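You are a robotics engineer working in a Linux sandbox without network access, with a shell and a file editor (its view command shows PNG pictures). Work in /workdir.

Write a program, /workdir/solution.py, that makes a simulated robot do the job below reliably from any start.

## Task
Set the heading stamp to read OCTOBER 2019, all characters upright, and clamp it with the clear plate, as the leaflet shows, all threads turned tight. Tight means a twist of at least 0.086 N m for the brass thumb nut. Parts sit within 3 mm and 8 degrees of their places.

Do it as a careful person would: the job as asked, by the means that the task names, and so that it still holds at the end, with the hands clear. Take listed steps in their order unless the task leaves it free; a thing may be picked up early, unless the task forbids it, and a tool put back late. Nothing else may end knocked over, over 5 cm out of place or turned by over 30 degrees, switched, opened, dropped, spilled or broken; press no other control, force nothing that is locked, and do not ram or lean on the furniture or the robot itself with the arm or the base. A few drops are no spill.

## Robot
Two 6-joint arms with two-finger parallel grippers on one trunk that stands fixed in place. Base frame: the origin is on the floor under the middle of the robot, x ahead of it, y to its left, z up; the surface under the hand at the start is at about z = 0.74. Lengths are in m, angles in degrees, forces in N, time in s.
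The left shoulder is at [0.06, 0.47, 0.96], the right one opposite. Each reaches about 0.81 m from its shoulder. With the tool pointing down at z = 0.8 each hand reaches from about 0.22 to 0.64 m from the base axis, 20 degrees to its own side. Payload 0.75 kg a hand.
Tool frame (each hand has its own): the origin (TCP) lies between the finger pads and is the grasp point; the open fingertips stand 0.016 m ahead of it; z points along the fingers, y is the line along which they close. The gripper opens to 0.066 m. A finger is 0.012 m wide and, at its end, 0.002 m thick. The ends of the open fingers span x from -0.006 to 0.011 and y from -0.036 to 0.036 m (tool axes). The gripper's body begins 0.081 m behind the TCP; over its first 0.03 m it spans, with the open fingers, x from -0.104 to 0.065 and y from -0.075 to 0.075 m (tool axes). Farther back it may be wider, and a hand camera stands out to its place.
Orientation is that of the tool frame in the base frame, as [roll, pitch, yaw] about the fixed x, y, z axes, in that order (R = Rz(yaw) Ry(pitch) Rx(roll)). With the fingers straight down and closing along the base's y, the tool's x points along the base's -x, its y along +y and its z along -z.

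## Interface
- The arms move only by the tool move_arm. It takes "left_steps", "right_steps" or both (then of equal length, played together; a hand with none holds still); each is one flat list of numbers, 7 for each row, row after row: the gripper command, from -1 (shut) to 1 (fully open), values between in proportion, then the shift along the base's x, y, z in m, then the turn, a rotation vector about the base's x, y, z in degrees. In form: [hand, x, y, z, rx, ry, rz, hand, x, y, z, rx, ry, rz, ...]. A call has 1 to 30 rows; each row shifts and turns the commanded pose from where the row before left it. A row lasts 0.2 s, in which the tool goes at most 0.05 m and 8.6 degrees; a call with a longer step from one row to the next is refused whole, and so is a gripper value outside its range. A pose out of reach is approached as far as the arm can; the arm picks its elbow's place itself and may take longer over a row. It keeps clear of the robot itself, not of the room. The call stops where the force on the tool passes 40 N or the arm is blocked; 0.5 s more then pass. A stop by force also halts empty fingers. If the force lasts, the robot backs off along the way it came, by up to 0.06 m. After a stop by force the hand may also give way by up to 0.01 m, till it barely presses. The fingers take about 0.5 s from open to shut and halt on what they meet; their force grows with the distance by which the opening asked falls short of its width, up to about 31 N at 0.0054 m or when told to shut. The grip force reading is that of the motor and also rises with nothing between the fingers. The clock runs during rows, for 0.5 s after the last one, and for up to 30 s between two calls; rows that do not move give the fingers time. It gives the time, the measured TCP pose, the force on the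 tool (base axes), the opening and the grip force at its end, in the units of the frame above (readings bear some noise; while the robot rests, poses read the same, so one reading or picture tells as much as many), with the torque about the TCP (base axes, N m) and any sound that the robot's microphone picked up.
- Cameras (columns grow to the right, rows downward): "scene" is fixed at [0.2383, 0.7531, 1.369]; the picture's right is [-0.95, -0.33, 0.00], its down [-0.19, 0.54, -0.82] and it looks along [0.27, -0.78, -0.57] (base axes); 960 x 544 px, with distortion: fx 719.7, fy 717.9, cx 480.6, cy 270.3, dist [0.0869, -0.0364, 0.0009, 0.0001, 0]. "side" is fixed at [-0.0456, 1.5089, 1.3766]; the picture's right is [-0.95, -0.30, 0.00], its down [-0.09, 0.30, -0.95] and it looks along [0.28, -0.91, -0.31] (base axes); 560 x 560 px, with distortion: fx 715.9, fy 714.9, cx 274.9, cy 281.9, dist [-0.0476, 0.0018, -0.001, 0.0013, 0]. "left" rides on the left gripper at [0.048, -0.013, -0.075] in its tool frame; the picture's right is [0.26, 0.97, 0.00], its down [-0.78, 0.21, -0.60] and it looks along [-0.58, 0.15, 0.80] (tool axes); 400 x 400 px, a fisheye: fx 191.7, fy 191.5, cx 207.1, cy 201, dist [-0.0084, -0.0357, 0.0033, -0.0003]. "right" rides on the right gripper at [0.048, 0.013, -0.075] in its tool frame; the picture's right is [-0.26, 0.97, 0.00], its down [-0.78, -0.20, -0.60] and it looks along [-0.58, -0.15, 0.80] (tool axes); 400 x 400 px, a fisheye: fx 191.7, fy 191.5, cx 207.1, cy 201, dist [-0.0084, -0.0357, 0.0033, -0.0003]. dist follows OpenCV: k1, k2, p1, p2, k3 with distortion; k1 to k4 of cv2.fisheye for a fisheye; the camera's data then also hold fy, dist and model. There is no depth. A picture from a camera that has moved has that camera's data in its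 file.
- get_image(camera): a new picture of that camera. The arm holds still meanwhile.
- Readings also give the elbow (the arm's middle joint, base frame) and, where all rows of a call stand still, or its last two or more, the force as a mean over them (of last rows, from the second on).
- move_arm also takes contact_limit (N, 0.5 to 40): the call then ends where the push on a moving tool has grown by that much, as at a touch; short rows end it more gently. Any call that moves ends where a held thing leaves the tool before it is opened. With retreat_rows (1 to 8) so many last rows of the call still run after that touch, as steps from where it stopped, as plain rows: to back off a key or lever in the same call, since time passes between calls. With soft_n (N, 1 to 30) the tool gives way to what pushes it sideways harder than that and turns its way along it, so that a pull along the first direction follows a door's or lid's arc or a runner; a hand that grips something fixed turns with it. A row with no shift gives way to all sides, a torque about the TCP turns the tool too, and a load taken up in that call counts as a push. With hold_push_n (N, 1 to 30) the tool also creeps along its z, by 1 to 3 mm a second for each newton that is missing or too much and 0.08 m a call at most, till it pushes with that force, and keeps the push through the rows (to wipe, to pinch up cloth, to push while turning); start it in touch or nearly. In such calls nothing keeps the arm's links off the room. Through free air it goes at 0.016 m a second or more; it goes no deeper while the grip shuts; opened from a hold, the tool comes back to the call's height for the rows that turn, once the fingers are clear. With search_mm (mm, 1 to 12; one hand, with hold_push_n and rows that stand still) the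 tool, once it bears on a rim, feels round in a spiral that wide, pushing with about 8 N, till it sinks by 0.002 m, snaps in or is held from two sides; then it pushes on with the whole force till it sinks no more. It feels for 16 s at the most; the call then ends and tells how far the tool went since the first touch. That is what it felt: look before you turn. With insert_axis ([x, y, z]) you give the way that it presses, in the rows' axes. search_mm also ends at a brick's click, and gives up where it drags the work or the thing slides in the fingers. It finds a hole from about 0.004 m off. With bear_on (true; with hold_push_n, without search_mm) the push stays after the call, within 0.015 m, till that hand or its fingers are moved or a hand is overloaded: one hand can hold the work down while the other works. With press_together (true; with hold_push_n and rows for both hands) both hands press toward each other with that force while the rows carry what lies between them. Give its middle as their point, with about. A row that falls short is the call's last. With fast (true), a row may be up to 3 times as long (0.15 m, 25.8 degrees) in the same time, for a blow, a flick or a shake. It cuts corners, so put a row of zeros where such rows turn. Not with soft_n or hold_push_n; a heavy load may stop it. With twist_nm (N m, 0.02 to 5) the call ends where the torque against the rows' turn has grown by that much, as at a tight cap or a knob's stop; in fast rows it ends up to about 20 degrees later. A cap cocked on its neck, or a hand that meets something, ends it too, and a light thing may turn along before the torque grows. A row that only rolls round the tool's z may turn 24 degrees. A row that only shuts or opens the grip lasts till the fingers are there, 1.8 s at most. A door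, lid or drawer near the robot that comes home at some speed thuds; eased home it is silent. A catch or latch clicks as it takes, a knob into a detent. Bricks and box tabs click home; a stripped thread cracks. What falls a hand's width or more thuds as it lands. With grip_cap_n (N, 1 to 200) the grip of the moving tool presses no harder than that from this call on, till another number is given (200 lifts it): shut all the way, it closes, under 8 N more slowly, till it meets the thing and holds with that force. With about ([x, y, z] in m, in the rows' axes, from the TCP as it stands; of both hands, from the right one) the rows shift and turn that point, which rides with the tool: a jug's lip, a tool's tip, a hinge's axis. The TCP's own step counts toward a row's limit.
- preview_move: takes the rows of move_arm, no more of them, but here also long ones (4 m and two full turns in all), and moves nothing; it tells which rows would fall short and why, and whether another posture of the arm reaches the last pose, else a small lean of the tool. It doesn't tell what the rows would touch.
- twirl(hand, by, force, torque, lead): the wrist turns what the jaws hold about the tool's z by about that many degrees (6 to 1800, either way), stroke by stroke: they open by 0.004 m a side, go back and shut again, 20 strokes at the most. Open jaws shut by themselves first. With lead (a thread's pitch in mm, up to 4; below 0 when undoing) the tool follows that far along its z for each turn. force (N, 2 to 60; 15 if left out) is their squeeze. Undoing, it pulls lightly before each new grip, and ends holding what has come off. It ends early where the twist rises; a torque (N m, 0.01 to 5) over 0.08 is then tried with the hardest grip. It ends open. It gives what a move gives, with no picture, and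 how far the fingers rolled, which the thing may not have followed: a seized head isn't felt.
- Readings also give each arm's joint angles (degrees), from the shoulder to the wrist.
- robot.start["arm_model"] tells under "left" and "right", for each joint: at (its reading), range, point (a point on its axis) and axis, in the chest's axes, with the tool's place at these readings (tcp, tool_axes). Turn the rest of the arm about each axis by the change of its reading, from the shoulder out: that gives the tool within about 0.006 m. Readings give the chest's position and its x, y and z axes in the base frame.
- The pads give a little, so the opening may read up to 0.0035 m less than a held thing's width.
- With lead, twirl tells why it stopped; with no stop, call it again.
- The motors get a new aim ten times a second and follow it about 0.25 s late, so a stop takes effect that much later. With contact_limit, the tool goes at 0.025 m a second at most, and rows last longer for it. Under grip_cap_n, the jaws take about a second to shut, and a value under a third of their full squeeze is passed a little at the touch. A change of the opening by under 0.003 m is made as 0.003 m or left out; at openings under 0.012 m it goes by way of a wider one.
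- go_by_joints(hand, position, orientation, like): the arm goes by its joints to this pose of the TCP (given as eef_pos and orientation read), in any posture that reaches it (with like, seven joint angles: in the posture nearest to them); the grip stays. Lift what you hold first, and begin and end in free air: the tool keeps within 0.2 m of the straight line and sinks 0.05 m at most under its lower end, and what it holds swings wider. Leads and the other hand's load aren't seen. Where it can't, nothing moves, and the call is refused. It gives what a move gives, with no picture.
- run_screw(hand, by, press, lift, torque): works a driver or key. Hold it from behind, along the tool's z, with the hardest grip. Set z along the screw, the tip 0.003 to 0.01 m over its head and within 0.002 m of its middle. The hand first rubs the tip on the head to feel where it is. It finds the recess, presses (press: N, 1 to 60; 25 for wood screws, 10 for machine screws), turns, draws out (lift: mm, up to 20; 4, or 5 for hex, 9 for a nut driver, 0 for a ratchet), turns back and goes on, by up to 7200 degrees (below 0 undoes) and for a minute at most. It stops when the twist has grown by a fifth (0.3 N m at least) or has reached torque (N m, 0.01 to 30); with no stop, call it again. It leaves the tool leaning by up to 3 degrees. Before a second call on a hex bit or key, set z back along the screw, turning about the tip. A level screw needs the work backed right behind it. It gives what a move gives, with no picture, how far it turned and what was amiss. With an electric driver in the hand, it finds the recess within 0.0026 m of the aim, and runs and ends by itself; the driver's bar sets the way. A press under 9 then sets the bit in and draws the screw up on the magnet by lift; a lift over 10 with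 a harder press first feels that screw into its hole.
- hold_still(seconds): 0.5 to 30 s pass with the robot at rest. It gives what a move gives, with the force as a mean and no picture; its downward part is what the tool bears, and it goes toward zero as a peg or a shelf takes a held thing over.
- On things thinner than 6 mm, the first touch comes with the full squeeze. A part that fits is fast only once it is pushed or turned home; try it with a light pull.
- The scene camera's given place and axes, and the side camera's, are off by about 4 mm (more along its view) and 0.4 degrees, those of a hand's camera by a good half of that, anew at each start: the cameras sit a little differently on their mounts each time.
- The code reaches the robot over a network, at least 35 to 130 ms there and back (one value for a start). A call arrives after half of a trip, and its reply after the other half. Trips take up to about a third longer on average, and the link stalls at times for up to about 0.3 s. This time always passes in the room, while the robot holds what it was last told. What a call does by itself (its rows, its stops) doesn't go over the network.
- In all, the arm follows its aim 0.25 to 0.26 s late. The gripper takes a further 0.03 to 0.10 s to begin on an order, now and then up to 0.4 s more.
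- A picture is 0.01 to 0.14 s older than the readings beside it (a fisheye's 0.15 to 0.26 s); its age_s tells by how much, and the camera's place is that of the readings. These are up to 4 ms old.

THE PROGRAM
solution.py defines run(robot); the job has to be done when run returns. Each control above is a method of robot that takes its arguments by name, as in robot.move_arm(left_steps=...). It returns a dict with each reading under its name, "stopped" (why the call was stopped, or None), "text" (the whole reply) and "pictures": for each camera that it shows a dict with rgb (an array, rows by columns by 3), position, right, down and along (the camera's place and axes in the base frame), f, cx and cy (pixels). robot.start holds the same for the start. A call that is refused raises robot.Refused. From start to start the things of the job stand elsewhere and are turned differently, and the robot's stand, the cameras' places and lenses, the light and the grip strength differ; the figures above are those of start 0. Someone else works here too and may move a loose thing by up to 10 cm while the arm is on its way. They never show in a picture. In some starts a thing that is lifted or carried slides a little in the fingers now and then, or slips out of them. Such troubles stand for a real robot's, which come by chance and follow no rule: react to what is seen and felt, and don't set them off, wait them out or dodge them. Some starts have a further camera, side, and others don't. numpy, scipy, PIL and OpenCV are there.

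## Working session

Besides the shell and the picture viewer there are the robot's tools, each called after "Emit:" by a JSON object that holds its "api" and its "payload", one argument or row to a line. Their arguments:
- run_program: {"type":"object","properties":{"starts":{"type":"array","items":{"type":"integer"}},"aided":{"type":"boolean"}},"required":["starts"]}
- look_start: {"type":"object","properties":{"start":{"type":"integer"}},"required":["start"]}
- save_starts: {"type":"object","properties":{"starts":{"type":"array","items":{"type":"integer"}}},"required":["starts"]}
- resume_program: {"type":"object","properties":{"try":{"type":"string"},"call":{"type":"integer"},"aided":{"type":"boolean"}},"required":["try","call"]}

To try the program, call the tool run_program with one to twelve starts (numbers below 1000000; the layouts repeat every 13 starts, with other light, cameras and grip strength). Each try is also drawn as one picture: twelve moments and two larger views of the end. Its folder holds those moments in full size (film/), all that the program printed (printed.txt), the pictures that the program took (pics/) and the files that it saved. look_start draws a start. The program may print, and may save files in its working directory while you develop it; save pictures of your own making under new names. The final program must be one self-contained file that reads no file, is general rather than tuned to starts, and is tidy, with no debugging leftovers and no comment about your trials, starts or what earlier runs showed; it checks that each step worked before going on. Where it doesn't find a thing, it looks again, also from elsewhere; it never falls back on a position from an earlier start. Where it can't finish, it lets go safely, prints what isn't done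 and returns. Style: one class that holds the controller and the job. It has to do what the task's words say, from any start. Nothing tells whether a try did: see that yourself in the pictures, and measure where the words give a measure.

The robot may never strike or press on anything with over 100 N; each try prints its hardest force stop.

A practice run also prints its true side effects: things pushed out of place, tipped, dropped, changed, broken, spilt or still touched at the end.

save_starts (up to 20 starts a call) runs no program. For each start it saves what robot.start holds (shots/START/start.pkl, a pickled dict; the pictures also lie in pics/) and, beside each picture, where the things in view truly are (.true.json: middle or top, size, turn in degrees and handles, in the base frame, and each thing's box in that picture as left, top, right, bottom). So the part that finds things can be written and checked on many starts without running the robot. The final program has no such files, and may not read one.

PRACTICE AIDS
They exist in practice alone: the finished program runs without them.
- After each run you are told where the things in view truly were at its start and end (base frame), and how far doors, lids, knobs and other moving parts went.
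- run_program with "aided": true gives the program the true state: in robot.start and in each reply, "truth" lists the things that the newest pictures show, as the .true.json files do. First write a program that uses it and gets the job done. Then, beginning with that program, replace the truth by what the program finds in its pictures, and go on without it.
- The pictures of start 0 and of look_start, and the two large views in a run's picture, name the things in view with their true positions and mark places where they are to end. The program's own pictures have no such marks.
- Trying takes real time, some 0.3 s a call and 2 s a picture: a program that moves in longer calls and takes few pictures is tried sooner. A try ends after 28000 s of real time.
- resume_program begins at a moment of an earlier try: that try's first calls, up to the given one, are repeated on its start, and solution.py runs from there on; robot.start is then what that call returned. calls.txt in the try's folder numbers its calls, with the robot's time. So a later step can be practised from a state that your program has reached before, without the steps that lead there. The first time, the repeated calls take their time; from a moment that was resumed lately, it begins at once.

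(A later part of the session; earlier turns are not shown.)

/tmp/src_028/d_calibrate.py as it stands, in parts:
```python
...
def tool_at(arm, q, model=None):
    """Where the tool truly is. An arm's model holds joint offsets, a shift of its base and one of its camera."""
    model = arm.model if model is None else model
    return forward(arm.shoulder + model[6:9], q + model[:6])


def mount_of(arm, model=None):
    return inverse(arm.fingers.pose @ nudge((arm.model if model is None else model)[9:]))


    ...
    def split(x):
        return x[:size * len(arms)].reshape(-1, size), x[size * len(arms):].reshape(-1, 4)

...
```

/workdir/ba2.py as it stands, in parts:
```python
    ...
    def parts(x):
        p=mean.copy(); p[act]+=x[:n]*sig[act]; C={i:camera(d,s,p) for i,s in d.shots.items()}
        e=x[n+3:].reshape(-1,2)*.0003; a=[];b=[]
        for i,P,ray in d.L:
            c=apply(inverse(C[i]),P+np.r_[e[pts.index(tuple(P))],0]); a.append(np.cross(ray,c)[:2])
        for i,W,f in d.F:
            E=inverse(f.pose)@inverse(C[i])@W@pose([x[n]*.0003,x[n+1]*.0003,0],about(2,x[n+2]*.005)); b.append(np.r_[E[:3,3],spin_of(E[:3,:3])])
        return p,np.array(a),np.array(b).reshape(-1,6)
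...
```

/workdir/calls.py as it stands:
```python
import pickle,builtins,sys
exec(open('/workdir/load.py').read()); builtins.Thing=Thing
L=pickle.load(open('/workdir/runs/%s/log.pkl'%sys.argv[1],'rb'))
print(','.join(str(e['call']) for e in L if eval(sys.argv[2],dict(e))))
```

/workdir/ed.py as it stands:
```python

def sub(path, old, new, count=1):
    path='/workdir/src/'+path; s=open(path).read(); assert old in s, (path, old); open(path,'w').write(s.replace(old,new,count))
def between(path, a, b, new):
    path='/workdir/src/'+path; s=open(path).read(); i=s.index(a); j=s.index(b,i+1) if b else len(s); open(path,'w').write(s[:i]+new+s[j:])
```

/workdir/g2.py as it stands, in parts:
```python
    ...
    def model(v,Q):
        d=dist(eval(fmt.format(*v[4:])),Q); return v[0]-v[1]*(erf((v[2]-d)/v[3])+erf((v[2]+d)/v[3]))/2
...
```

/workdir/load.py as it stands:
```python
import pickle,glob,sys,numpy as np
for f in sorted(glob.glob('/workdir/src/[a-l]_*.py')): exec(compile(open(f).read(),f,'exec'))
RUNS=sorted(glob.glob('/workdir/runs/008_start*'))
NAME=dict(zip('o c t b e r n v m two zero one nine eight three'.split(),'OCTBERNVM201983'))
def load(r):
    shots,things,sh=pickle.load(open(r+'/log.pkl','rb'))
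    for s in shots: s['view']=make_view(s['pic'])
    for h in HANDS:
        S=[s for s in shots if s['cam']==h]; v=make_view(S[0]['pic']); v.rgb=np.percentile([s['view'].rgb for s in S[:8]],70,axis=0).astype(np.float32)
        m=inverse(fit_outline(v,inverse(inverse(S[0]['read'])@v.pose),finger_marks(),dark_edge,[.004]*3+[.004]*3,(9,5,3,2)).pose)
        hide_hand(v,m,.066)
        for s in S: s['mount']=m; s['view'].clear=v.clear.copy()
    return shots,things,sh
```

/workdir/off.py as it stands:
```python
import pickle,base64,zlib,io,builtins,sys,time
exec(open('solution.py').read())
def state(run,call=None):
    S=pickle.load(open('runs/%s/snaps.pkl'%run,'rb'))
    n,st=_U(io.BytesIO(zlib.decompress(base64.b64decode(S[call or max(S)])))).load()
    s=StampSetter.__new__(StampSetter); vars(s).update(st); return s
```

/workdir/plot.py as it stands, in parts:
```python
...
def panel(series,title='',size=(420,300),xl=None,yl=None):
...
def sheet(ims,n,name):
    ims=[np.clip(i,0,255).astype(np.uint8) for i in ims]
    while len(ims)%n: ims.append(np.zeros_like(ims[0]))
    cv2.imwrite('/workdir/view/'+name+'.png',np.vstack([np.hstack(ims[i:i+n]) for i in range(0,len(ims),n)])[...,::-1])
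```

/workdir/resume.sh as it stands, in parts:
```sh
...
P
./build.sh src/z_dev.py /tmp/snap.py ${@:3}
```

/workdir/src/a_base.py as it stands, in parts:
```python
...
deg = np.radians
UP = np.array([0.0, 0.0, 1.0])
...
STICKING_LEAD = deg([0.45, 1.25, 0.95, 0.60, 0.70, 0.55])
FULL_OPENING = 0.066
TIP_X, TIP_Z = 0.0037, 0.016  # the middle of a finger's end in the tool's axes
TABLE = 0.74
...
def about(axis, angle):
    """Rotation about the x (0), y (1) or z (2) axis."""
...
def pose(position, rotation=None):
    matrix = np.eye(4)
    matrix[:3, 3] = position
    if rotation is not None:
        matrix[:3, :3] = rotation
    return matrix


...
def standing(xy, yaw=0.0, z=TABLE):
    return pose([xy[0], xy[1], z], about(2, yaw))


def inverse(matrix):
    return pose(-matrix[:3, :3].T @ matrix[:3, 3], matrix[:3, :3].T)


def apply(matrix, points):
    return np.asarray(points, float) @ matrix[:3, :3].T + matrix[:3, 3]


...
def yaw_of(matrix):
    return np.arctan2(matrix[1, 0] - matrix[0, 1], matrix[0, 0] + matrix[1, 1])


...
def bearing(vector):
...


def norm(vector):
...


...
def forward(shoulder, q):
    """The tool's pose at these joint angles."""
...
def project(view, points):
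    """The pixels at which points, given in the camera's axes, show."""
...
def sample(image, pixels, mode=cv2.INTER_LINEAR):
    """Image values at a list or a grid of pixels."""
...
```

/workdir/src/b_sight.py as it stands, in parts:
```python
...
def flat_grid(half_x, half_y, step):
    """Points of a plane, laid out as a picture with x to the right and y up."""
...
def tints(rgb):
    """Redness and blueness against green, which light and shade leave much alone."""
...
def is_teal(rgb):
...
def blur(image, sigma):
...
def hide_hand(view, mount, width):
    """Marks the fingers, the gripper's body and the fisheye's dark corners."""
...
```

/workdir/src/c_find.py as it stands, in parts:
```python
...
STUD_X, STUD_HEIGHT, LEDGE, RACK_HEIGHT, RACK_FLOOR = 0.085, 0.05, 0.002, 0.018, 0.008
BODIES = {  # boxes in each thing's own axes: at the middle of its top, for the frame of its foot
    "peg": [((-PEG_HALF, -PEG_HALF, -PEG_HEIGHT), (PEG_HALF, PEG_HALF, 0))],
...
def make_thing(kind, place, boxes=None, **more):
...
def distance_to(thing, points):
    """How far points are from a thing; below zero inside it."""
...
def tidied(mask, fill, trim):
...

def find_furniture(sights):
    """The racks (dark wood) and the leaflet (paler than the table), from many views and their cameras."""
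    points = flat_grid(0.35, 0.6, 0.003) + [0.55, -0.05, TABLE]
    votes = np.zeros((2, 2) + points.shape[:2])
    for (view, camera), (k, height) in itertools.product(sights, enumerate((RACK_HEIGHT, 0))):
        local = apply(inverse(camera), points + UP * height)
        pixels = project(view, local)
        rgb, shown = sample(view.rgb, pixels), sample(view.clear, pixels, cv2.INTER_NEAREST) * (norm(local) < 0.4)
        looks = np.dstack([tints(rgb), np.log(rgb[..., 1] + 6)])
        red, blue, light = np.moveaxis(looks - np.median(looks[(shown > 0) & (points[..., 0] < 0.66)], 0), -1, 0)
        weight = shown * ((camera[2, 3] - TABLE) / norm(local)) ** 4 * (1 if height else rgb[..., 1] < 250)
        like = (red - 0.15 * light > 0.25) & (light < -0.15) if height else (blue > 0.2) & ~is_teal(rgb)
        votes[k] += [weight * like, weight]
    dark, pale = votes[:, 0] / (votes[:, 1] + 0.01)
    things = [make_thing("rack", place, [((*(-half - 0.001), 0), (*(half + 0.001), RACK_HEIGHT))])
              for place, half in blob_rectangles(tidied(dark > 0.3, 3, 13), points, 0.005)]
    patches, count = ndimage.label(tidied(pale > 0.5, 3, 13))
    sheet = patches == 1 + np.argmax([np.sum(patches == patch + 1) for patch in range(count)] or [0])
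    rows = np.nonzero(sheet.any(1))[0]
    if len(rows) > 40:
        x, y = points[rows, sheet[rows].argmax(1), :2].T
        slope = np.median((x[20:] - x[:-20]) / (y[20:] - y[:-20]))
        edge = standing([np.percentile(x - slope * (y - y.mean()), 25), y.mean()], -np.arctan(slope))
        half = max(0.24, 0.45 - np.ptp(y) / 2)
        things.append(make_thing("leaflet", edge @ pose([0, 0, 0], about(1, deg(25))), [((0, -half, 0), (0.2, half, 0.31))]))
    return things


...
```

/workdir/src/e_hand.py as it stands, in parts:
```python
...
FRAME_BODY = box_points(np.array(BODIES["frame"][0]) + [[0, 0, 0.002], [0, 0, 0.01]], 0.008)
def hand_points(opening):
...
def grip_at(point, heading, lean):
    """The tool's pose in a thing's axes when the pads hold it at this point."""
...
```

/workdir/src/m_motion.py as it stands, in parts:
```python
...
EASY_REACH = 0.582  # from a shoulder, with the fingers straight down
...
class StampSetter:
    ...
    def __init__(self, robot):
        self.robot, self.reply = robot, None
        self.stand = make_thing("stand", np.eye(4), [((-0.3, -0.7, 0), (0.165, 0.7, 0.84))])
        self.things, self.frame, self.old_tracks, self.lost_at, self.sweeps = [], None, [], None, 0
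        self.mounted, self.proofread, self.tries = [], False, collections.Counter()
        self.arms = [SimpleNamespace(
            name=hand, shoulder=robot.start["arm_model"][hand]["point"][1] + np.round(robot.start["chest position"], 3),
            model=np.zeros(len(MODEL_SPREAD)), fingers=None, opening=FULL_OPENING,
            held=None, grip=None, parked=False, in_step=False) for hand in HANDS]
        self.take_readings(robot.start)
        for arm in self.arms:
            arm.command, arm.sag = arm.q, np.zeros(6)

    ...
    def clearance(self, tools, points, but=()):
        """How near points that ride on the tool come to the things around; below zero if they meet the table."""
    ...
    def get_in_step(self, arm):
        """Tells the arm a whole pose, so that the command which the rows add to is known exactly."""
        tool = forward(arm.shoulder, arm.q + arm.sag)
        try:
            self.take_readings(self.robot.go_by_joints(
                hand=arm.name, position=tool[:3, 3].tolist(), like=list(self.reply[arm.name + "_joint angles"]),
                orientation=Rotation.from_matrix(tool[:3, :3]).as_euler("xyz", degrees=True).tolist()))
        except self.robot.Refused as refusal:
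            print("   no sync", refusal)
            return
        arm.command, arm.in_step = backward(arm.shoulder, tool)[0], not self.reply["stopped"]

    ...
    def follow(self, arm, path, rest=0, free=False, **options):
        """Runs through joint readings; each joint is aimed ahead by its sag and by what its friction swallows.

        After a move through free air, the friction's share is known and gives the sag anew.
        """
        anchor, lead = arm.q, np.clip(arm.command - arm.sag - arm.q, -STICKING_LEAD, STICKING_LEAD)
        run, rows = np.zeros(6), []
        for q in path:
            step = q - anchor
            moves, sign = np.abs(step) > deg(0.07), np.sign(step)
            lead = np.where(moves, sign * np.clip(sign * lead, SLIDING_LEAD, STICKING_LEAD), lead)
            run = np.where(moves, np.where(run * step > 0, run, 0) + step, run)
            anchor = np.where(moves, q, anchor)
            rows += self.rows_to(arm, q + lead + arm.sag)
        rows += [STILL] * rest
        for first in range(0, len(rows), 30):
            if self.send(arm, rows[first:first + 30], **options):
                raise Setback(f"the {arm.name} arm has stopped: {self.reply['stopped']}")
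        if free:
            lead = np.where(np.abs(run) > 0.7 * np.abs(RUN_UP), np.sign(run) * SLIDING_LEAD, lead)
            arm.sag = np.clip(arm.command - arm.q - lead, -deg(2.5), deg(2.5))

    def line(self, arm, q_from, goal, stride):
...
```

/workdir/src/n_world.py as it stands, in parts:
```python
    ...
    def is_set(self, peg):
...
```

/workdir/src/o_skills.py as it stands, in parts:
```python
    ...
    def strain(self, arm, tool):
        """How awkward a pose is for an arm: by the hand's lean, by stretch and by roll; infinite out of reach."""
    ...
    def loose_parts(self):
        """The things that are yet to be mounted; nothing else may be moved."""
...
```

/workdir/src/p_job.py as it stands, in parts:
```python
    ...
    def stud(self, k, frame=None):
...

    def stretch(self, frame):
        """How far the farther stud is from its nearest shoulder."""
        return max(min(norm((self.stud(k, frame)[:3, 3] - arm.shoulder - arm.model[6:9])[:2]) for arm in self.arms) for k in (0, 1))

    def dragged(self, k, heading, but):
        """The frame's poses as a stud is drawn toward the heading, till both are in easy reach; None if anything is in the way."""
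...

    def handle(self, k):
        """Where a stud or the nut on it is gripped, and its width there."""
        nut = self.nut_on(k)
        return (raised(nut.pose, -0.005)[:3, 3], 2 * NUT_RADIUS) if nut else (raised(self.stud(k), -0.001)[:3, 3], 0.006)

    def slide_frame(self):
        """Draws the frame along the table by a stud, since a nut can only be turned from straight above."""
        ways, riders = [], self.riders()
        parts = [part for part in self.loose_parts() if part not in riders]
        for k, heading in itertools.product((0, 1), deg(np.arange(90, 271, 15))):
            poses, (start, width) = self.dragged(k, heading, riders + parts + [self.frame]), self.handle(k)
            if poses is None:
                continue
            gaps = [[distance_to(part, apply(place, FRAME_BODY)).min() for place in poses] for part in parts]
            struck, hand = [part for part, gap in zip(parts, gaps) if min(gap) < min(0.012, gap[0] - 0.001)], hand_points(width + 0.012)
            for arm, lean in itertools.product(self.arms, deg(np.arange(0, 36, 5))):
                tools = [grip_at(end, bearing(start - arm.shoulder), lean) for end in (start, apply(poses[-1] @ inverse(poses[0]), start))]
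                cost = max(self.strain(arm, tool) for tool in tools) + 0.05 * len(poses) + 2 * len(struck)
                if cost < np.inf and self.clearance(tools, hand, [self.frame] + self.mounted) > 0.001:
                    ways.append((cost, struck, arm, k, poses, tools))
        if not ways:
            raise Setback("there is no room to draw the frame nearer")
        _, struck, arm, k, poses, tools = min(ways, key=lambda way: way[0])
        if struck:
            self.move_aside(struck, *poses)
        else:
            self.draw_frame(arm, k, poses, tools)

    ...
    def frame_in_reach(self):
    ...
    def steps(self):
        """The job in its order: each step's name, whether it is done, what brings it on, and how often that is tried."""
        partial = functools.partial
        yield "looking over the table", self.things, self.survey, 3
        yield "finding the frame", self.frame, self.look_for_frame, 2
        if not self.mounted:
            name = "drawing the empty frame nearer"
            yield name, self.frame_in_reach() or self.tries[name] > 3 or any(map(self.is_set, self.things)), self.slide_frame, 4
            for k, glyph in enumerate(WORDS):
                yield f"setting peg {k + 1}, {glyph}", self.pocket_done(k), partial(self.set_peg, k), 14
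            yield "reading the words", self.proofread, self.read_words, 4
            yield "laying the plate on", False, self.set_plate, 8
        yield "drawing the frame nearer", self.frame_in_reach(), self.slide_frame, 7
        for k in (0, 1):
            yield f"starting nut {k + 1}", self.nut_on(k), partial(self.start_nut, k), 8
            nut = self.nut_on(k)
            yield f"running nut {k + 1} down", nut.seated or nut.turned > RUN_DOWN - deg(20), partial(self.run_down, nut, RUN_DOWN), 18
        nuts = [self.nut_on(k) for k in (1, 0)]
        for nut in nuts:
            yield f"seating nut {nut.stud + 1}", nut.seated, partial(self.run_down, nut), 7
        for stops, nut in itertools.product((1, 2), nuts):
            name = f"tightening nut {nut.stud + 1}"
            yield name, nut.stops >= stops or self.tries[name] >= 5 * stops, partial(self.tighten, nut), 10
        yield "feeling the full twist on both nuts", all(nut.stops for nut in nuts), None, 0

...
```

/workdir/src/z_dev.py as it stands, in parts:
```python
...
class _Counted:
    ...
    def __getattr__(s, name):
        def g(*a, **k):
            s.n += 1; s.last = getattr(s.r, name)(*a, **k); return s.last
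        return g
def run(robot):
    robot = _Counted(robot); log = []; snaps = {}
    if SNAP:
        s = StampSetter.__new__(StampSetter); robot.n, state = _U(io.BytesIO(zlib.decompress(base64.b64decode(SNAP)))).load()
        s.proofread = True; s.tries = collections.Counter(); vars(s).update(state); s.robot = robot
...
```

```bash
cd /workdir && cat > t29.py <<'E'
exec(open('off.py').read())
for call in (62,395):
  s=state('035_start49',call)
  print([(t.kind,t.glyph,np.round(t.pose[:2,3],3).tolist()) for t in s.things if not s.is_set(t) and norm(t.pose[:2,3]-s.frame.pose[:2,3])<.2], np.degrees(yaw_of(s.frame.pose)), s.stretch(s.frame.pose))
  print([np.round(t.boxes[0][1],3) for t in s.things if t.kind=='rack'])
  riders=s.riders();parts=[p for p in s.loose_parts() if p not in riders]
  for k in (0,1):
    for h in range(90,271,15):
        poses=s.dragged(k,deg(h),riders+parts+[s.frame])
        if poses:
            start,width=s.handle(k);o=[]
            for arm in s.arms:
              for lean in deg(np.arange(0,36,5)):
                tools=[grip_at(end,bearing(start-arm.shoulder),lean) for end in (start,apply(poses[-1]@inverse(poses[0]),start))]
                c=max(s.strain(arm,t) for t in tools)
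                if c<9:o.append((arm.name[0],round(np.degrees(lean)),round(s.clearance(tools,hand_points(width+.012),[s.frame]+s.mounted)*1e3)))
            print(k,h,len(poses),o)
E
python3 t29.py | cut -c1-400; python3 calls.py 035_start43 "300<call<345"
```

```text
[('peg', 'N', [0.564, 0.156]), ('peg', '8', [0.504, -0.189]), ('peg', '1', [0.558, -0.135]), ('peg', 'O', [0.643, -0.046]), ('peg', 'M', [0.482, 0.156]), ('peg', 'C', [0.327, -0.031]), ('peg', 'O', [0.409, -0.106]), ('peg', '0', [0.354, -0.115]), ('frame', None, [0.496, -0.014]), ('plate', None, [0.638, 0.098]), ('nut', None, [0.419, -0.016]), ('peg', None, [0.467, 0.116])] -87.17482295687515 0.58
[array([0.064, 0.043, 0.018])]
[('peg', 'N', [0.567, 0.158]), ('peg', '8', [0.504, -0.191]), ('frame', None, [0.506, 0.003]), ('nut', None, [0.42, -0.019]), ('peg', None, [0.491, 0.124]), ('peg', 'M', [0.481, 0.157]), ('peg', None, [0.48, 0.122]), ('peg', None, [0.549, 0.123]), ('peg', None, [0.498, 0.135]), ('plate', None, [0.506, 0.003])] -92.55326077382547 0.5897532060577992
[array([0.064, 0.043, 0.018])]
301,303,306,315,317,319,321,334,337,339
```

```bash
cd /workdir && cat > t29.py <<'E'
exec(open('off.py').read())
s=state('035_start49',62)
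print([(t.kind,np.round(t.pose[:2,3],3).tolist(),np.round(t.boxes[0][1],3).tolist(),round(np.degrees(yaw_of(t.pose)))) for t in s.things if t.kind in('rack','leaflet')],s.stretch(s.frame.pose))
riders=s.riders();parts=[p for p in s.loose_parts() if p not in riders]
for k in (0,1):
  for h in (150,180,210):
        poses, lever = [s.frame.pose], STUD_X * (2 * k - 1);o=[]
        for n in range(45):
            step = 0.004 * about(2, deg(h) - yaw_of(poses[-1]))[:, 0]
            turn = step[1] * lever / (lever ** 2 + 0.055 ** 2)
            poses.append(poses[-1] @ pose(step - [0, turn * lever, 0], about(2, turn)))
            if n%6==0:o.append((round(s.stretch(poses[-1])*1e3),round(s.clearance(poses[-1:],FRAME_BODY,riders+parts+[s.frame])*1e3)))
        print(k,h,o)
L=pickle.load(open('runs/035_start49/log.pkl','rb'))
exec(open('plot.py').read())
sheet([cv2.resize(e['view'].rgb,(300,300)) for e in L[:12]],4,'a')
E
python3 t29.py | cut -c1-400
```

```text
[('rack', [0.481, -0.233], [0.064, 0.043, 0.018], 90), ('leaflet', [0.708, -0.042], [0.2, 0.24, 0.31], -3)] 0.5868882434793122
0 150 [(583, 30), (593, 30), (607, 27), (618, 28), (628, 30), (636, 30), (614, 30), (591, 30)]
0 180 [(584, 30), (588, 30), (600, 30), (610, 30), (618, 30), (623, 30), (625, 30), (624, 30)]
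0 210 [(586, 30), (580, 30), (588, 30), (598, 30), (607, 30), (613, 30), (615, 30), (613, 30)]
1 150 [(586, 30), (586, 30), (592, 30), (600, 30), (610, 30), (619, 30), (624, 30), (625, 30)]
1 180 [(588, 30), (597, 30), (608, 30), (619, 30), (629, 30), (636, 30), (638, 30), (617, 30)]
1 210 [(589, 30), (604, 30), (619, 23), (632, 7), (643, 0), (623, 9), (601, 16), (579, 19)]
```

View /workdir/view/a.png

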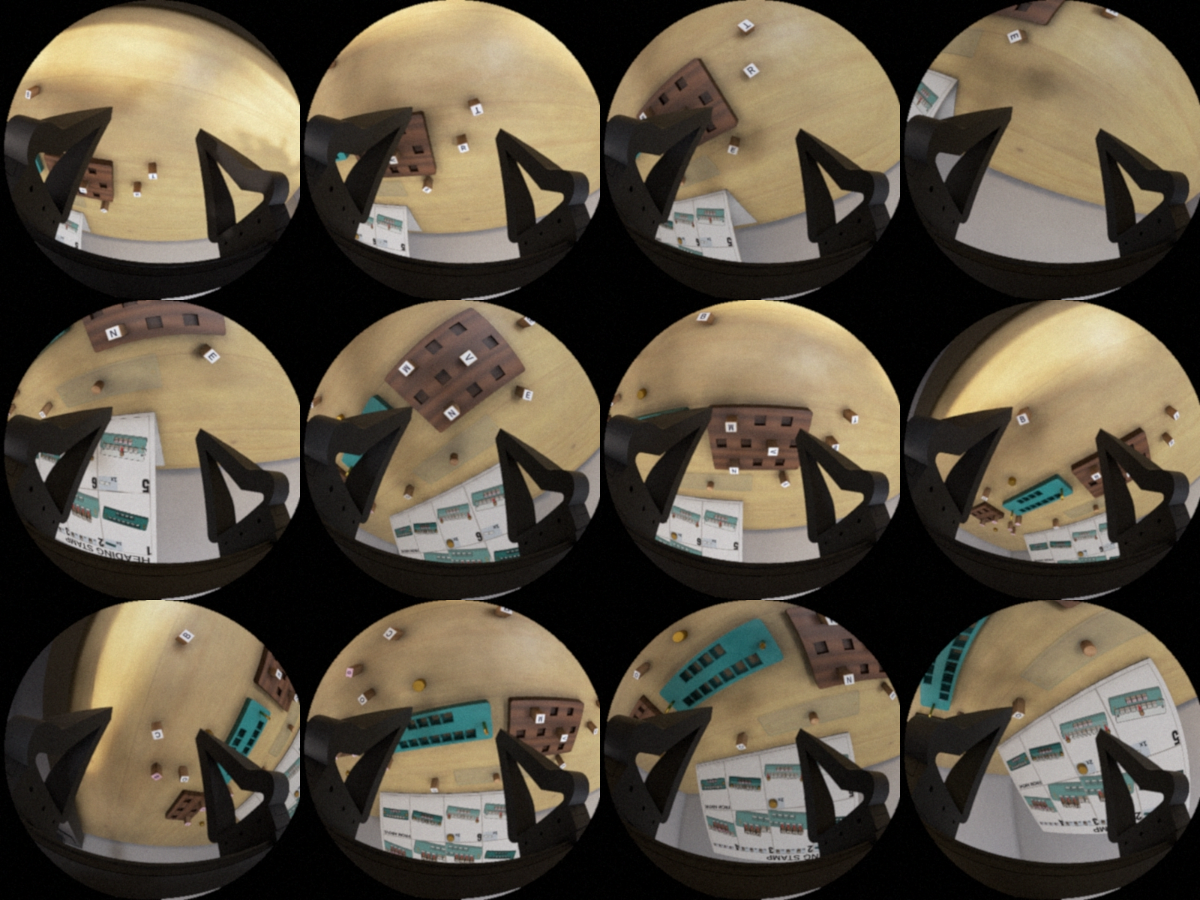

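```bash
cd /workdir && cat > t30.py <<'E'
import pickle,glob,builtins
exec(open('load.py').read()); exec(open('plot.py').read()); builtins.Thing=Thing
def sights(run):
    L=pickle.load(open(run+'/log.pkl','rb'))[:28]
    out=[]
    for e in L:
        if e['call']>64: break
        v=e['view']; v.rgb=np.float32(v.rgb)
        out.append((v,e))
    return out
import base64,zlib,io
class _U(pickle.Unpickler):
    def persistent_load(self, i): return None
def get(run):
    S=pickle.load(open(run+'/snaps.pkl','rb')); n,st=_U(io.BytesIO(zlib.decompress(base64.b64decode(S[min(S)])))).load()
    arms={a.name:a for a in st['arms']}; out=[]
    for v,e in sights(run):
        a=arms[e['hand']]; hide_hand(v,mount_of(a),.066); out.append((v,tool_at(a,e['q'])@mount_of(a)))
    return out
if __name__=='__main__':
  ims=[]
  for run in sorted(glob.glob('runs/028_*')+glob.glob('runs/03[35]_*')):
    S=get(run); T=find_furniture(S)
    print(run[5:],[(np.round(t.pose[:2,3],3).tolist(),np.round(t.boxes[0][1][:2]*1e3).tolist(),round(np.degrees(yaw_of(t.pose))%180),round(getattr(t,'q',0),2)) for t in T if t.kind=='rack'],[(np.round(t.pose[:2,3],3).tolist(),round(np.degrees(yaw_of(t.pose)))) for t in T if t.kind=='leaflet'])
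    if 'DARK' in globals(): ims.append(np.dstack([DARK*255]*3)[::2,::2].copy())
  if ims: sheet(ims,8,'a')
E
python3 - <<'E'
from ed import *
between('c_find.py','''        like = (red - 0.15 * light > 0.25)''','''    patches, count = ndimage.label(tidied(pale''','''        like = (red > 0.04) & (red + blue > 0.3) & (light < -0.15) if height else (blue > 0.2) & ~is_teal(rgb)
        votes[k] += [weight * like, weight]
    dark, pale = votes[:, 0] / (votes[:, 1] + 0.01)
    globals()['DARK'] = dark.copy()
    things = []
    for half in RACK_SIZES:
        share, place = best_rectangle(dark, points, half)
        if share > 0.3:
            things.append(make_thing("rack", place, [((*(-half - 0.002), 0), (*(half + 0.002), RACK_HEIGHT))], q=share))
            dark[distance_to(things[-1], points) < 0.005] = 0
''')
sub('c_find.py','''def find_furniture(sights):''','''def best_rectangle(shares, points, half):
    """The mean and the pose of the rectangle of this half size that covers most of a map."""
    grid, found = flat_grid(0.12, 0.12, abs(points[0, 1, 0] - points[0, 0, 0])), []
    for yaw in deg(np.arange(0, 180, 2)):
        inside = np.float32(np.all(np.abs(grid @ about(2, yaw))[..., :2] < half, -1))
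        _, best, _, (column, row) = cv2.minMaxLoc(cv2.filter2D(np.float32(shares), -1, inside / inside.sum(), borderType=cv2.BORDER_CONSTANT))
        found.append((best, standing(points[row, column], yaw)))
    return max(found, key=lambda item: item[0])


def find_furniture(sights):''')
sub('c_find.py','''BODIES = {''','''RACK_SIZES = np.array([(0.088, 0.063), (0.064, 0.043)])  # half their lengths and widths
BODIES = {''')
E
python3 t30.py
```

```text
028_start0 [] [([0.762, -0.088], -3)]
028_start1 [] [([0.712, -0.07], 3)]
028_start3 [] [([0.68, -0.012], 3)]
028_start4 [] [([0.712, -0.128], 0)]
028_start5 [] [([0.715, -0.224], -3)]
028_start7 [] [([0.719, -0.102], -3)]
033_start0 [] [([0.762, -0.089], -3)]
033_start2 [] [([0.706, -0.017], -3)]
033_start4 [] [([0.712, -0.128], 0)]
033_start6 [] [([0.698, -0.152], 9)]
035_start43 [] [([0.715, -0.106], 0)]
035_start46 [] [([0.715, -0.231], -1)]
035_start47 [] [([0.706, -0.181], 0)]
035_start49 [] [([0.709, -0.042], -3)]
035_start50 [] [([0.72, -0.128], -3)]
035_start51 [] [([0.702, -0.023], -3)]
```

```bash
cd /workdir && sed -n '/^def best_rectangle/,/^def fit_on_table/p' src/c_find.py; cat ed.py
```

```text
def best_rectangle(shares, points, half):
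    """The mean and the pose of the rectangle of this half size that covers most of a map."""
    grid, found = flat_grid(0.12, 0.12, abs(points[0, 1, 0] - points[0, 0, 0])), []
    for yaw in deg(np.arange(0, 180, 2)):
        inside = np.float32(np.all(np.abs(grid @ about(2, yaw))[..., :2] < half, -1))
        _, best, _, (column, row) = cv2.minMaxLoc(cv2.filter2D(np.float32(shares), -1, inside / inside.sum(), borderType=cv2.BORDER_CONSTANT))
        found.append((best, standing(points[row, column], yaw)))
    return max(found, key=lambda item: item[0])


def find_furniture(sights):
    """The racks (dark wood) and the leaflet (paler than the table), from many views and their cameras."""
    points = flat_grid(0.35, 0.6, 0.003) + [0.55, -0.05, TABLE]
    votes = np.zeros((2, 2) + points.shape[:2])
    for (view, camera), (k, height) in itertools.product(sights, enumerate((RACK_HEIGHT, 0))):
        local = apply(inverse(camera), points + UP * height)
        pixels = project(view, local)
        rgb, shown = sample(view.rgb, pixels), sample(view.clear, pixels, cv2.INTER_NEAREST) * (norm(local) < 0.4)
        looks = np.dstack([tints(rgb), np.log(rgb[..., 1] + 6)])
        red, blue, light = np.moveaxis(looks - np.median(looks[(shown > 0) & (points[..., 0] < 0.66)], 0), -1, 0)
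        weight = shown * ((camera[2, 3] - TABLE) / norm(local)) ** 4 * (1 if height else rgb[..., 1] < 250)
        like = (red > 0.04) & (red + blue > 0.3) & (light < -0.15) if height else (blue > 0.2) & ~is_teal(rgb)
        votes[k] += [weight * like, weight]
    dark, pale = votes[:, 0] / (votes[:, 1] + 0.01)
    globals()['DARK'] = dark.copy()
    things = []
    for half in RACK_SIZES:
        share, place = best_rectangle(dark, points, half)
        if share > 0.3:
            things.append(make_thing("rack", place, [((*(-half - 0.002), 0), (*(half + 0.002), RACK_HEIGHT))], q=share))
            dark[distance_to(things[-1], points) < 0.005] = 0
    patches, count = ndimage.label(tidied(pale > 0.5, 3, 13))
    sheet = patches == 1 + np.argmax([np.sum(patches == patch + 1) for patch in range(count)] or [0])
    rows = np.nonzero(sheet.any(1))[0]
    if len(rows) > 40:
        x, y = points[rows, sheet[rows].argmax(1), :2].T
        slope = np.median((x[20:] - x[:-20]) / (y[20:] - y[:-20]))
        edge = standing([np.percentile(x - slope * (y - y.mean()), 25), y.mean()], -np.arctan(slope))
        half = max(0.24, 0.45 - np.ptp(y) / 2)
        things.append(make_thing("leaflet", edge @ pose([0, 0, 0], about(1, deg(25))), [((0, -half, 0), (0.2, half, 0.31))]))
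    return things


def fit_on_table(view, camera, place, marks, strength, spread, reaches):

def sub(path, old, new, count=1):
    path='/workdir/src/'+path; s=open(path).read(); assert old in s, (path, old); open(path,'w').write(s.replace(old,new,count))
def between(path, a, b, new):
    path='/workdir/src/'+path; s=open(path).read(); i=s.index(a); j=s.index(b,i+1) if b else len(s); open(path,'w').write(s[:i]+new+s[j:])
```

View /workdir/view/a.png

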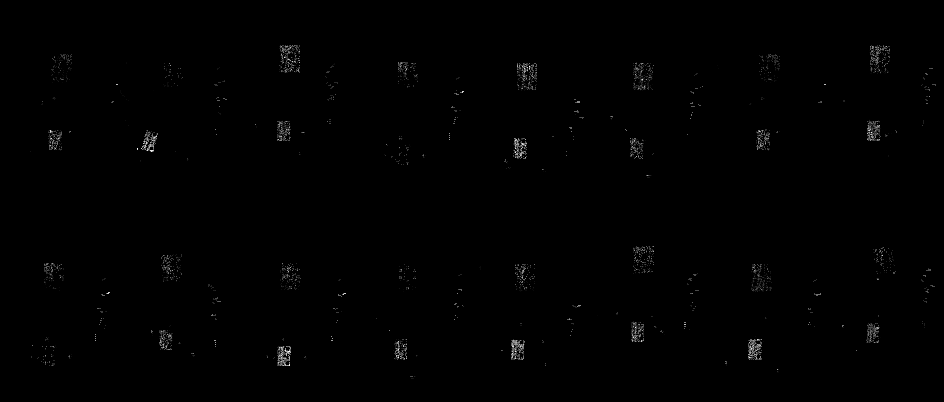

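```bash
cd /workdir && cat > t31.py <<'E'
exec(open('t30.py').read().split("if __name__")[0])
P=[]
for run in sorted(glob.glob('runs/028_*')+glob.glob('runs/03[35]_*')):
    S=get(run)
    Sn=pickle.load(open(run+'/snaps.pkl','rb')); n,st=_U(io.BytesIO(zlib.decompress(base64.b64decode(Sn[min(Sn)])))).load()
    racks=[t for t in st['things'] if t.kind=='rack']
    if run.endswith('49'): racks.append(make_thing('rack',standing([.523,.196],np.pi/2),[((-.088,-.063,0),(.088,.063,.018))]))
    points = flat_grid(0.35, 0.6, 0.003) + [0.55, -0.05, TABLE]
    d=np.min([distance_to(t,points+[0,0,.009]) for t in racks],0)
    A,B=[],[]
    for view,camera in S:
        local = apply(inverse(camera), points + UP * .018); pixels = project(view, local)
        rgb, shown = sample(cv2.blur(view.rgb,(3,3)), pixels), sample(view.clear, pixels, cv2.INTER_NEAREST) * (norm(local) < 0.4)
        looks = np.dstack([tints(rgb), np.log(rgb[..., 1] + 6)])
        looks = looks - np.median(looks[(shown > 0) & (points[..., 0] < 0.66)], 0)
        near=(shown>0)&(norm(local)<.25)
        A.append(looks[near&(d<-.005)]);B.append(looks[near&(d>.02)&(points[...,0]<.68)&(points[...,0]>.2)])
    A,B=np.vstack(A),np.vstack(B); A=A[::len(A)//1500+1];B=B[::len(B)//3000+1]
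    P.append(panel([(B[:,2],B[:,0]),(A[:,2],A[:,0])],run[5:]+' light/red',(320,200),(-2,.6),(-.3,.6)))
sheet(P,4,'a')
E
python3 t31.py
```

```text
(no output)
```

View /workdir/view/a.png

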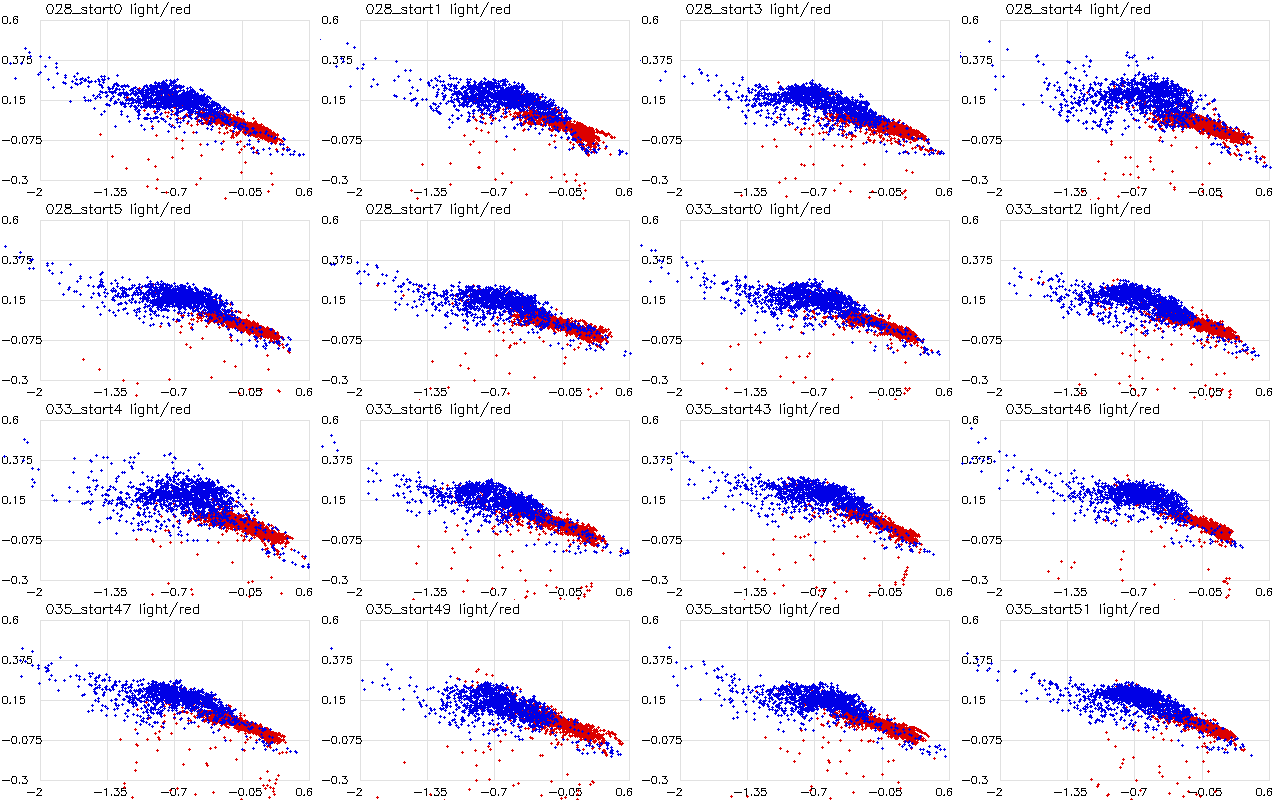

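```bash
cd /workdir && sed -i 's/^    P.append(panel.*/    P.append((A,B))/; s/^sheet(P.*//' t31.py && cat >> t31.py <<'E'
A=np.vstack([p[0] for p in P]);B=np.vstack([p[1] for p in P]);B=B[B[:,0]>-.1]
print(np.median(A,0),np.median(B,0))
X=np.c_[np.vstack([A,B]),np.ones(len(A)+len(B))];y=np.r_[np.ones(len(A)),-np.ones(len(B))]
w=optimize.minimize(lambda w:np.logaddexp(0,-y*(X@w)).mean(),np.zeros(4)).x;print(w/w[0])
for nm,f in (('old',lambda Z:(Z[:,0]-.15*Z[:,2]>.25)&(Z[:,2]<-.15)),('fit',lambda Z:Z@w[:3]+w[3]>0),('rb',lambda Z:(Z[:,0]+Z[:,1]>.13)&(Z[:,0]>0)&(Z[:,2]<-.05)),('rbl',lambda Z:(Z[:,0]+.7*Z[:,1]-.1*Z[:,2]>.15)&(Z[:,0]>0))):
    print(nm,[round(f(a).mean()*100) for a,b in P],[round(f(b).mean()*100) for a,b in P])
E
python3 t31.py
```

```text
[ 0.15083599  0.11355257 -0.62477565] [-1.3742447e-03 -3.8623810e-05  1.1044502e-02]
[ 1.          0.88753651 -0.06482561 -0.14279234]
old [49, 50, 46, 53, 54, 41, 52, 50, 52, 46, 62, 61, 52, 34, 45, 49] [1, 0, 0, 0, 1, 1, 0, 1, 0, 1, 1, 0, 1, 1, 0, 1]
fit [95, 97, 98, 93, 98, 90, 94, 99, 93, 93, 96, 97, 97, 97, 97, 98] [1, 1, 1, 0, 1, 1, 1, 2, 1, 2, 1, 0, 1, 1, 1, 1]
rb [91, 91, 92, 89, 93, 85, 89, 94, 88, 88, 92, 94, 91, 92, 93, 93] [0, 0, 0, 0, 0, 1, 0, 0, 0, 1, 0, 0, 0, 0, 0, 0]
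rbl [93, 93, 95, 91, 94, 88, 92, 96, 90, 91, 94, 96, 95, 93, 95, 95] [1, 1, 1, 1, 1, 1, 1, 1, 1, 1, 1, 1, 1, 1, 1, 1]
```

```bash
cd /workdir && python3 - <<'E'
from ed import *
sub('c_find.py','(red > 0.04) & (red + blue > 0.3) & (light < -0.15) if height','(red > 0) & (red + 0.9 * blue - 0.07 * light > 0.145) if height')
sub('c_find.py','if share > 0.3:','if share > 0.5:')
E
python3 t30.py
```

```text
028_start0 [([0.565, 0.145], [90.0, 65.0], 90, 0.92), ([0.526, -0.284], [66.0, 45.0], 92, 0.93)] [([0.762, -0.088], -3)]
028_start1 [([0.523, 0.091], [90.0, 65.0], 90, 0.91), ([0.385, -0.293], [66.0, 45.0], 78, 0.94)] [([0.712, -0.07], 3)]
028_start3 [([0.52, 0.199], [90.0, 65.0], 90, 0.89), ([0.481, -0.233], [66.0, 45.0], 92, 0.93)] [([0.68, -0.012], 3)]
028_start4 [([0.523, 0.097], [90.0, 65.0], 90, 0.88), ([0.484, -0.377], [66.0, 45.0], 88, 0.92)] [([0.712, -0.128], 0)]
028_start5 [([0.526, 0.088], [90.0, 65.0], 90, 0.93), ([0.484, -0.338], [66.0, 45.0], 88, 0.93)] [([0.715, -0.224], -3)]
028_start7 [([0.517, 0.091], [90.0, 65.0], 90, 0.91), ([0.475, -0.338], [66.0, 45.0], 88, 0.92)] [([0.719, -0.102], -3)]
033_start0 [([0.565, 0.145], [90.0, 65.0], 90, 0.91), ([0.526, -0.287], [66.0, 45.0], 92, 0.93)] [([0.762, -0.089], -3)]
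033_start2 [([0.52, 0.196], [90.0, 65.0], 90, 0.91), ([0.484, -0.233], [66.0, 45.0], 92, 0.94)] [([0.706, -0.017], -3)]
033_start4 [([0.523, 0.094], [90.0, 65.0], 90, 0.88), ([0.484, -0.377], [66.0, 45.0], 88, 0.92)] [([0.712, -0.128], 0)]
033_start6 [([0.517, 0.148], [90.0, 65.0], 90, 0.91), ([0.484, -0.278], [66.0, 45.0], 92, 0.94)] [([0.698, -0.152], 9)]
035_start43 [([0.523, 0.094], [90.0, 65.0], 90, 0.93), ([0.484, -0.377], [66.0, 45.0], 88, 0.93)] [([0.715, -0.106], 0)]
035_start46 [([0.517, 0.091], [90.0, 65.0], 90, 0.93), ([0.475, -0.338], [66.0, 45.0], 92, 0.93)] [([0.715, -0.231], -1)]
035_start47 [([0.514, 0.088], [90.0, 65.0], 90, 0.93), ([0.472, -0.341], [66.0, 45.0], 88, 0.94)] [([0.706, -0.181], 0)]
035_start49 [([0.52, 0.199], [90.0, 65.0], 90, 0.88), ([0.484, -0.233], [66.0, 45.0], 92, 0.94)] [([0.709, -0.042], -3)]
035_start50 [([0.517, 0.091], [90.0, 65.0], 90, 0.92), ([0.478, -0.338], [66.0, 45.0], 92, 0.92)] [([0.72, -0.128], -3)]
035_start51 [([0.547, 0.193], [90.0, 65.0], 96, 0.92), ([0.478, -0.239], [66.0, 45.0], 88, 0.94)] [([0.702, -0.023], -3)]
```

```bash
cd /workdir && python3 - <<'E'
from ed import *
sub('c_find.py',"    globals()['DARK'] = dark.copy()\n","")
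sub('c_find.py',", q=share))","))")
sub('a_base.py','FULL_OPENING = 0.066','''USUAL_SAG, MOST_SAG = deg([0, -1.1, -0.5, 0, 0.1, 0]), deg([3, 4, 7, 3, 5, 3])  # aim less reading, at rest
FULL_OPENING = 0.066''')
sub('m_motion.py','''            arm.sag = np.clip(arm.command - arm.q - lead, -deg(2.5), deg(2.5))
''','''            arm.sag = np.clip(arm.command - arm.q - lead, -MOST_SAG, MOST_SAG)
            arm.in_step &= np.abs(arm.sag - USUAL_SAG).max() < deg(1.3)
''')
sub('m_motion.py','''        After a move through free air, the friction's share is known and gives the sag anew.
''','''        After a move through free air, the friction's share is known and gives the sag anew;
        an unusual sag means that the arm's own command has drifted from the one noted here.
''')
sub('m_motion.py','''        tool = forward(arm.shoulder, arm.q + arm.sag)
''','''        arm.sag = np.clip(arm.sag, USUAL_SAG - deg(0.5), USUAL_SAG + deg(0.5))
        tool = forward(arm.shoulder, arm.q + arm.sag)
''')
sub('m_motion.py','arm.command, arm.sag = arm.q, np.zeros(6)','arm.command, arm.sag = arm.q, USUAL_SAG')
between('p_job.py','    def stretch(self, frame):','    def handle(self, k):','''    def stretch(self, frame, studs=(0, 1)):
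        """How far the farthest of these studs is from its nearest shoulder."""
        return max(min(norm((self.stud(k, frame)[:3, 3] - arm.shoulder - arm.model[6:9])[:2]) for arm in self.arms) for k in studs)

    def dragged(self, k, heading, studs, reach, but):
        """The frame's poses as stud k is drawn toward the heading till these studs are within a reach; None if it meets something."""
        poses, lever = [self.frame.pose], STUD_X * (2 * k - 1)
        least = min(0.012, self.clearance(poses, FRAME_BODY, but) - 0.001)
        while self.stretch(poses[-1], studs) > reach:
            step = 0.004 * about(2, heading - yaw_of(poses[-1]))[:, 0]
            turn = step[1] * lever / (lever ** 2 + 0.055 ** 2)
            poses.append(poses[-1] @ pose(step - [0, turn * lever, 0], about(2, turn)))
            if len(poses) > 40 or self.clearance(poses[-1:], FRAME_BODY, but) < least:
                return None
        return poses

''')
sub('p_job.py','''        for k, heading in itertools.product((0, 1), deg(np.arange(90, 271, 15))):
            poses, (start, width) = self.dragged(k, heading, riders + parts + [self.frame]), self.handle(k)
''','''        far = max((0, 1), key=lambda k: self.stretch(self.frame.pose, [k]))
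        aims = [(k, (0, 1), EASY_REACH - 0.012, 0) for k in (0, 1)] + [(far, [far], self.stretch(self.frame.pose) - 0.045, 1)]
        for (k, studs, reach, more_pulls), heading in itertools.product(aims, deg(np.arange(90, 271, 15))):
            poses, (start, width) = self.dragged(k, heading, studs, reach, riders + parts + [self.frame]), self.handle(k)
''')
sub('p_job.py','+ 0.05 * len(poses) + 2 * len(struck)','+ 0.05 * len(poses) + more_pulls + 2 * len(struck)')
sub('p_job.py','self.tries[name] > 3 or any(map(self.is_set, self.things)), self.slide_frame, 4','self.tries[name] > 6 or any(map(self.is_set, self.things)), self.slide_frame, 7')
sub('p_job.py','self.frame_in_reach(), self.slide_frame, 7','self.frame_in_reach(), self.slide_frame, 9')
sub('z_dev.py','''s.n += 1; s.last = getattr(s.r, name)(*a, **k); return s.last''','''s.n += 1; s.last = getattr(s.r, name)(*a, **k)
            odd = [l for l in s.last['text'].split('\\n') if name != 'get_image' and l and not l.startswith(('left_', 'right_', 'chest', 'time_s', 'truth', 'left joints allow', 'right joints allow')) and 'sank and bears' not in l]
            if odd: print('   text', name, odd)
            if name == 'go_by_joints': print('   sync')
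            return s.last''')
E
sed -i 's/frame=put(lambda:make_thing(.frame.,standing(\[U(.32,.52),U(-.17,-.02)\]/frame=put(lambda:make_thing("frame",standing([U(.32,.53),U(-.17,.02)]/' cover.py
./build.sh src/z_dev.py; python3 - <<'E'
exec(open('off.py').read())
for call in (62,395):
    s=state('035_start49',call); s.things=[t for t in s.things if t.kind!='peg' or t.glyph]
    s.things.append(make_thing('rack',standing([.52,.199],np.pi/2),[((-.09,-.065,0),(.09,.065,.018))]))
    def df(arm,k,poses,tools): print(arm.name,k,len(poses),round(s.stretch(poses[-1]),3),np.round(poses[-1][:2,3],3)); s.frame.pose=poses[-1]
    def ma(parts,*a): print('aside',[p.kind for p in parts]); s.things.remove(parts[0])
    s.draw_frame=df;s.move_aside=ma
    for _ in range(5):
        if not s.frame_in_reach(): s.slide_frame()
E
cat show.py | head -30; python3 show.py 035_start43 306,315,319,321,334,337,339,352 1 400 no
```

```text
2006 solution.py
aside ['nut']
left 0 26 0.613 [ 0.459 -0.012]
right 1 12 0.57 [ 0.445 -0.015]
aside ['nut']
left 0 24 0.621 [ 0.476 -0.002]
right 1 14 0.569 [ 0.47  -0.022]
import sys,builtins,pickle
exec(open('load.py').read()); builtins.Thing=Thing
from plot import sheet
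def draw(im,view,pts,col,z,off):
    for p in project(view,pts): cv2.circle(im,tuple(np.int32(((p+.5)*z-.5-off)*4)),3,col,-1,cv2.LINE_AA,2)
def edges(box):
    c=corners_of(box); return np.vstack([np.linspace(a,b,int(norm(a-b)/.002)+2) for a,b in itertools.combinations(c,2) if (a!=b).sum()==1])
def crop(e,z=3,win=(110,50,310,250),over=True):
    v=e['view']; im=cv2.resize(v.rgb,None,fx=z,fy=z,interpolation=cv2.INTER_CUBIC)[win[1]*z:win[3]*z,win[0]*z:win[2]*z].copy(); off=np.array(win[:2])*z
    if over and e['mount'] is not None:
        cam=e['tool']@e['mount']
        for kind,g,P,boxes in e['things']:
            if kind=='frame':
                draw(im,v,apply(inverse(cam)@P,np.vstack([FRAME_RIM]+MOUTHS)[:,:3]),(255,0,0),z,off)
                draw(im,v,apply(inverse(cam)@P,[(x+.003*np.cos(a),.003*np.sin(a),STUD_HEIGHT) for x in(-STUD_X,STUD_X) for a in np.arange(8)*np.pi/4]),(255,0,255),z,off)
        if e['held']:
            for b in BODIES[e['held']]: draw(im,v,apply(inverse(e['mount'])@inverse(e['grip']),edges(np.array(b))),(0,0,255),z,off)
    cv2.putText(im,str(e['call']),(5,20),0,.6,(255,255,0),2); return im
if __name__=='__main__':
    L=pickle.load(open('runs/%s/log.pkl'%sys.argv[1],'rb')); calls=[int(c) for c in sys.argv[2].split(',')]
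    z=int(sys.argv[3]) if len(sys.argv)>3 else 2; win=eval(sys.argv[4]) if len(sys.argv)>4 else (110,70,310,270); over=len(sys.argv)<6
    sheet([crop(e,z,win,over) for c in calls for e in L if e['call']==c],max(1,1300//(z*(win[2]-win[0]))),'a')Traceback (most recent call last):
  File "/workdir/show.py", line 22, in <module>
    sheet([crop(e,z,win,over) for c in calls for e in L if e['call']==c],max(1,1300//(z*(win[2]-win[0]))),'a')
           ~~~~^^^^^^^^^^^^^^
  File "/workdir/show.py", line 9, in crop
    v=e['view']; im=cv2.resize(v.rgb,None,fx=z,fy=z,interpolation=cv2.INTER_CUBIC)[win[1]*z:win[3]*z,win[0]*z:win[2]*z].copy(); off=np.array(win[:2])*z
                                                                                   ~~~^^^
TypeError: 'int' object is not subscriptable
```

```bash
cd /workdir && python3 show.py 035_start43 306,315,317,319,321,334,337,339 1 "(40,20,360,340)" no; grep -E "^\[(3[01234][0-9])\]" runs/035_start43/log.txt | cut -c1-100; sed -n '321,334p' runs/035_start43/calls.txt | tr '\n' ';'
```

```text
[303]    frame [-0.2  0. ] 0.13
[307]    descended [ 0.4 -0.3 -0.9]
[308]    took right peg None width 0.0148 lean 0 room 0.03
[311]    set down [ 0.432 -0.187] [-0.2  0.3 -0.1]
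[315]    frame [-0.1 -0.2] 0.15
[317]    frame [-0.2 -0.5] 0.11
[319]    frame [-0.3  0.9] -0.07
[321]    frame [ 0.5 -0.4] 0.09
[324]    descended [-0.4  0.1 -1.4]
[325]    took right peg None width 0.0148 lean 35 room 0.001
[329]    set down [ 0.42 -0.26] [ 0.3 -0.9  0.3]
[342]    descended [-10.8  -2.4  -7.6]
[345]    descended [-11.2  -6.   -6.6]
[348]    descended [-10.6  -5.2  -4.5]
321 763.9 s get_image;322 768.2 s move_arm;323 770.8 s move_arm;324 773.8 s move_arm;325 774.7 s move_arm;326 781.3 s move_arm;327 783.2 s move_arm;328 785.4 s move_arm;329 787.9 s move_arm;330 788.9 s move_arm;331 789.8 s move_arm;332 796.6 s move_arm;333 797.8 s move_arm;334 797.8 s get_image;
```

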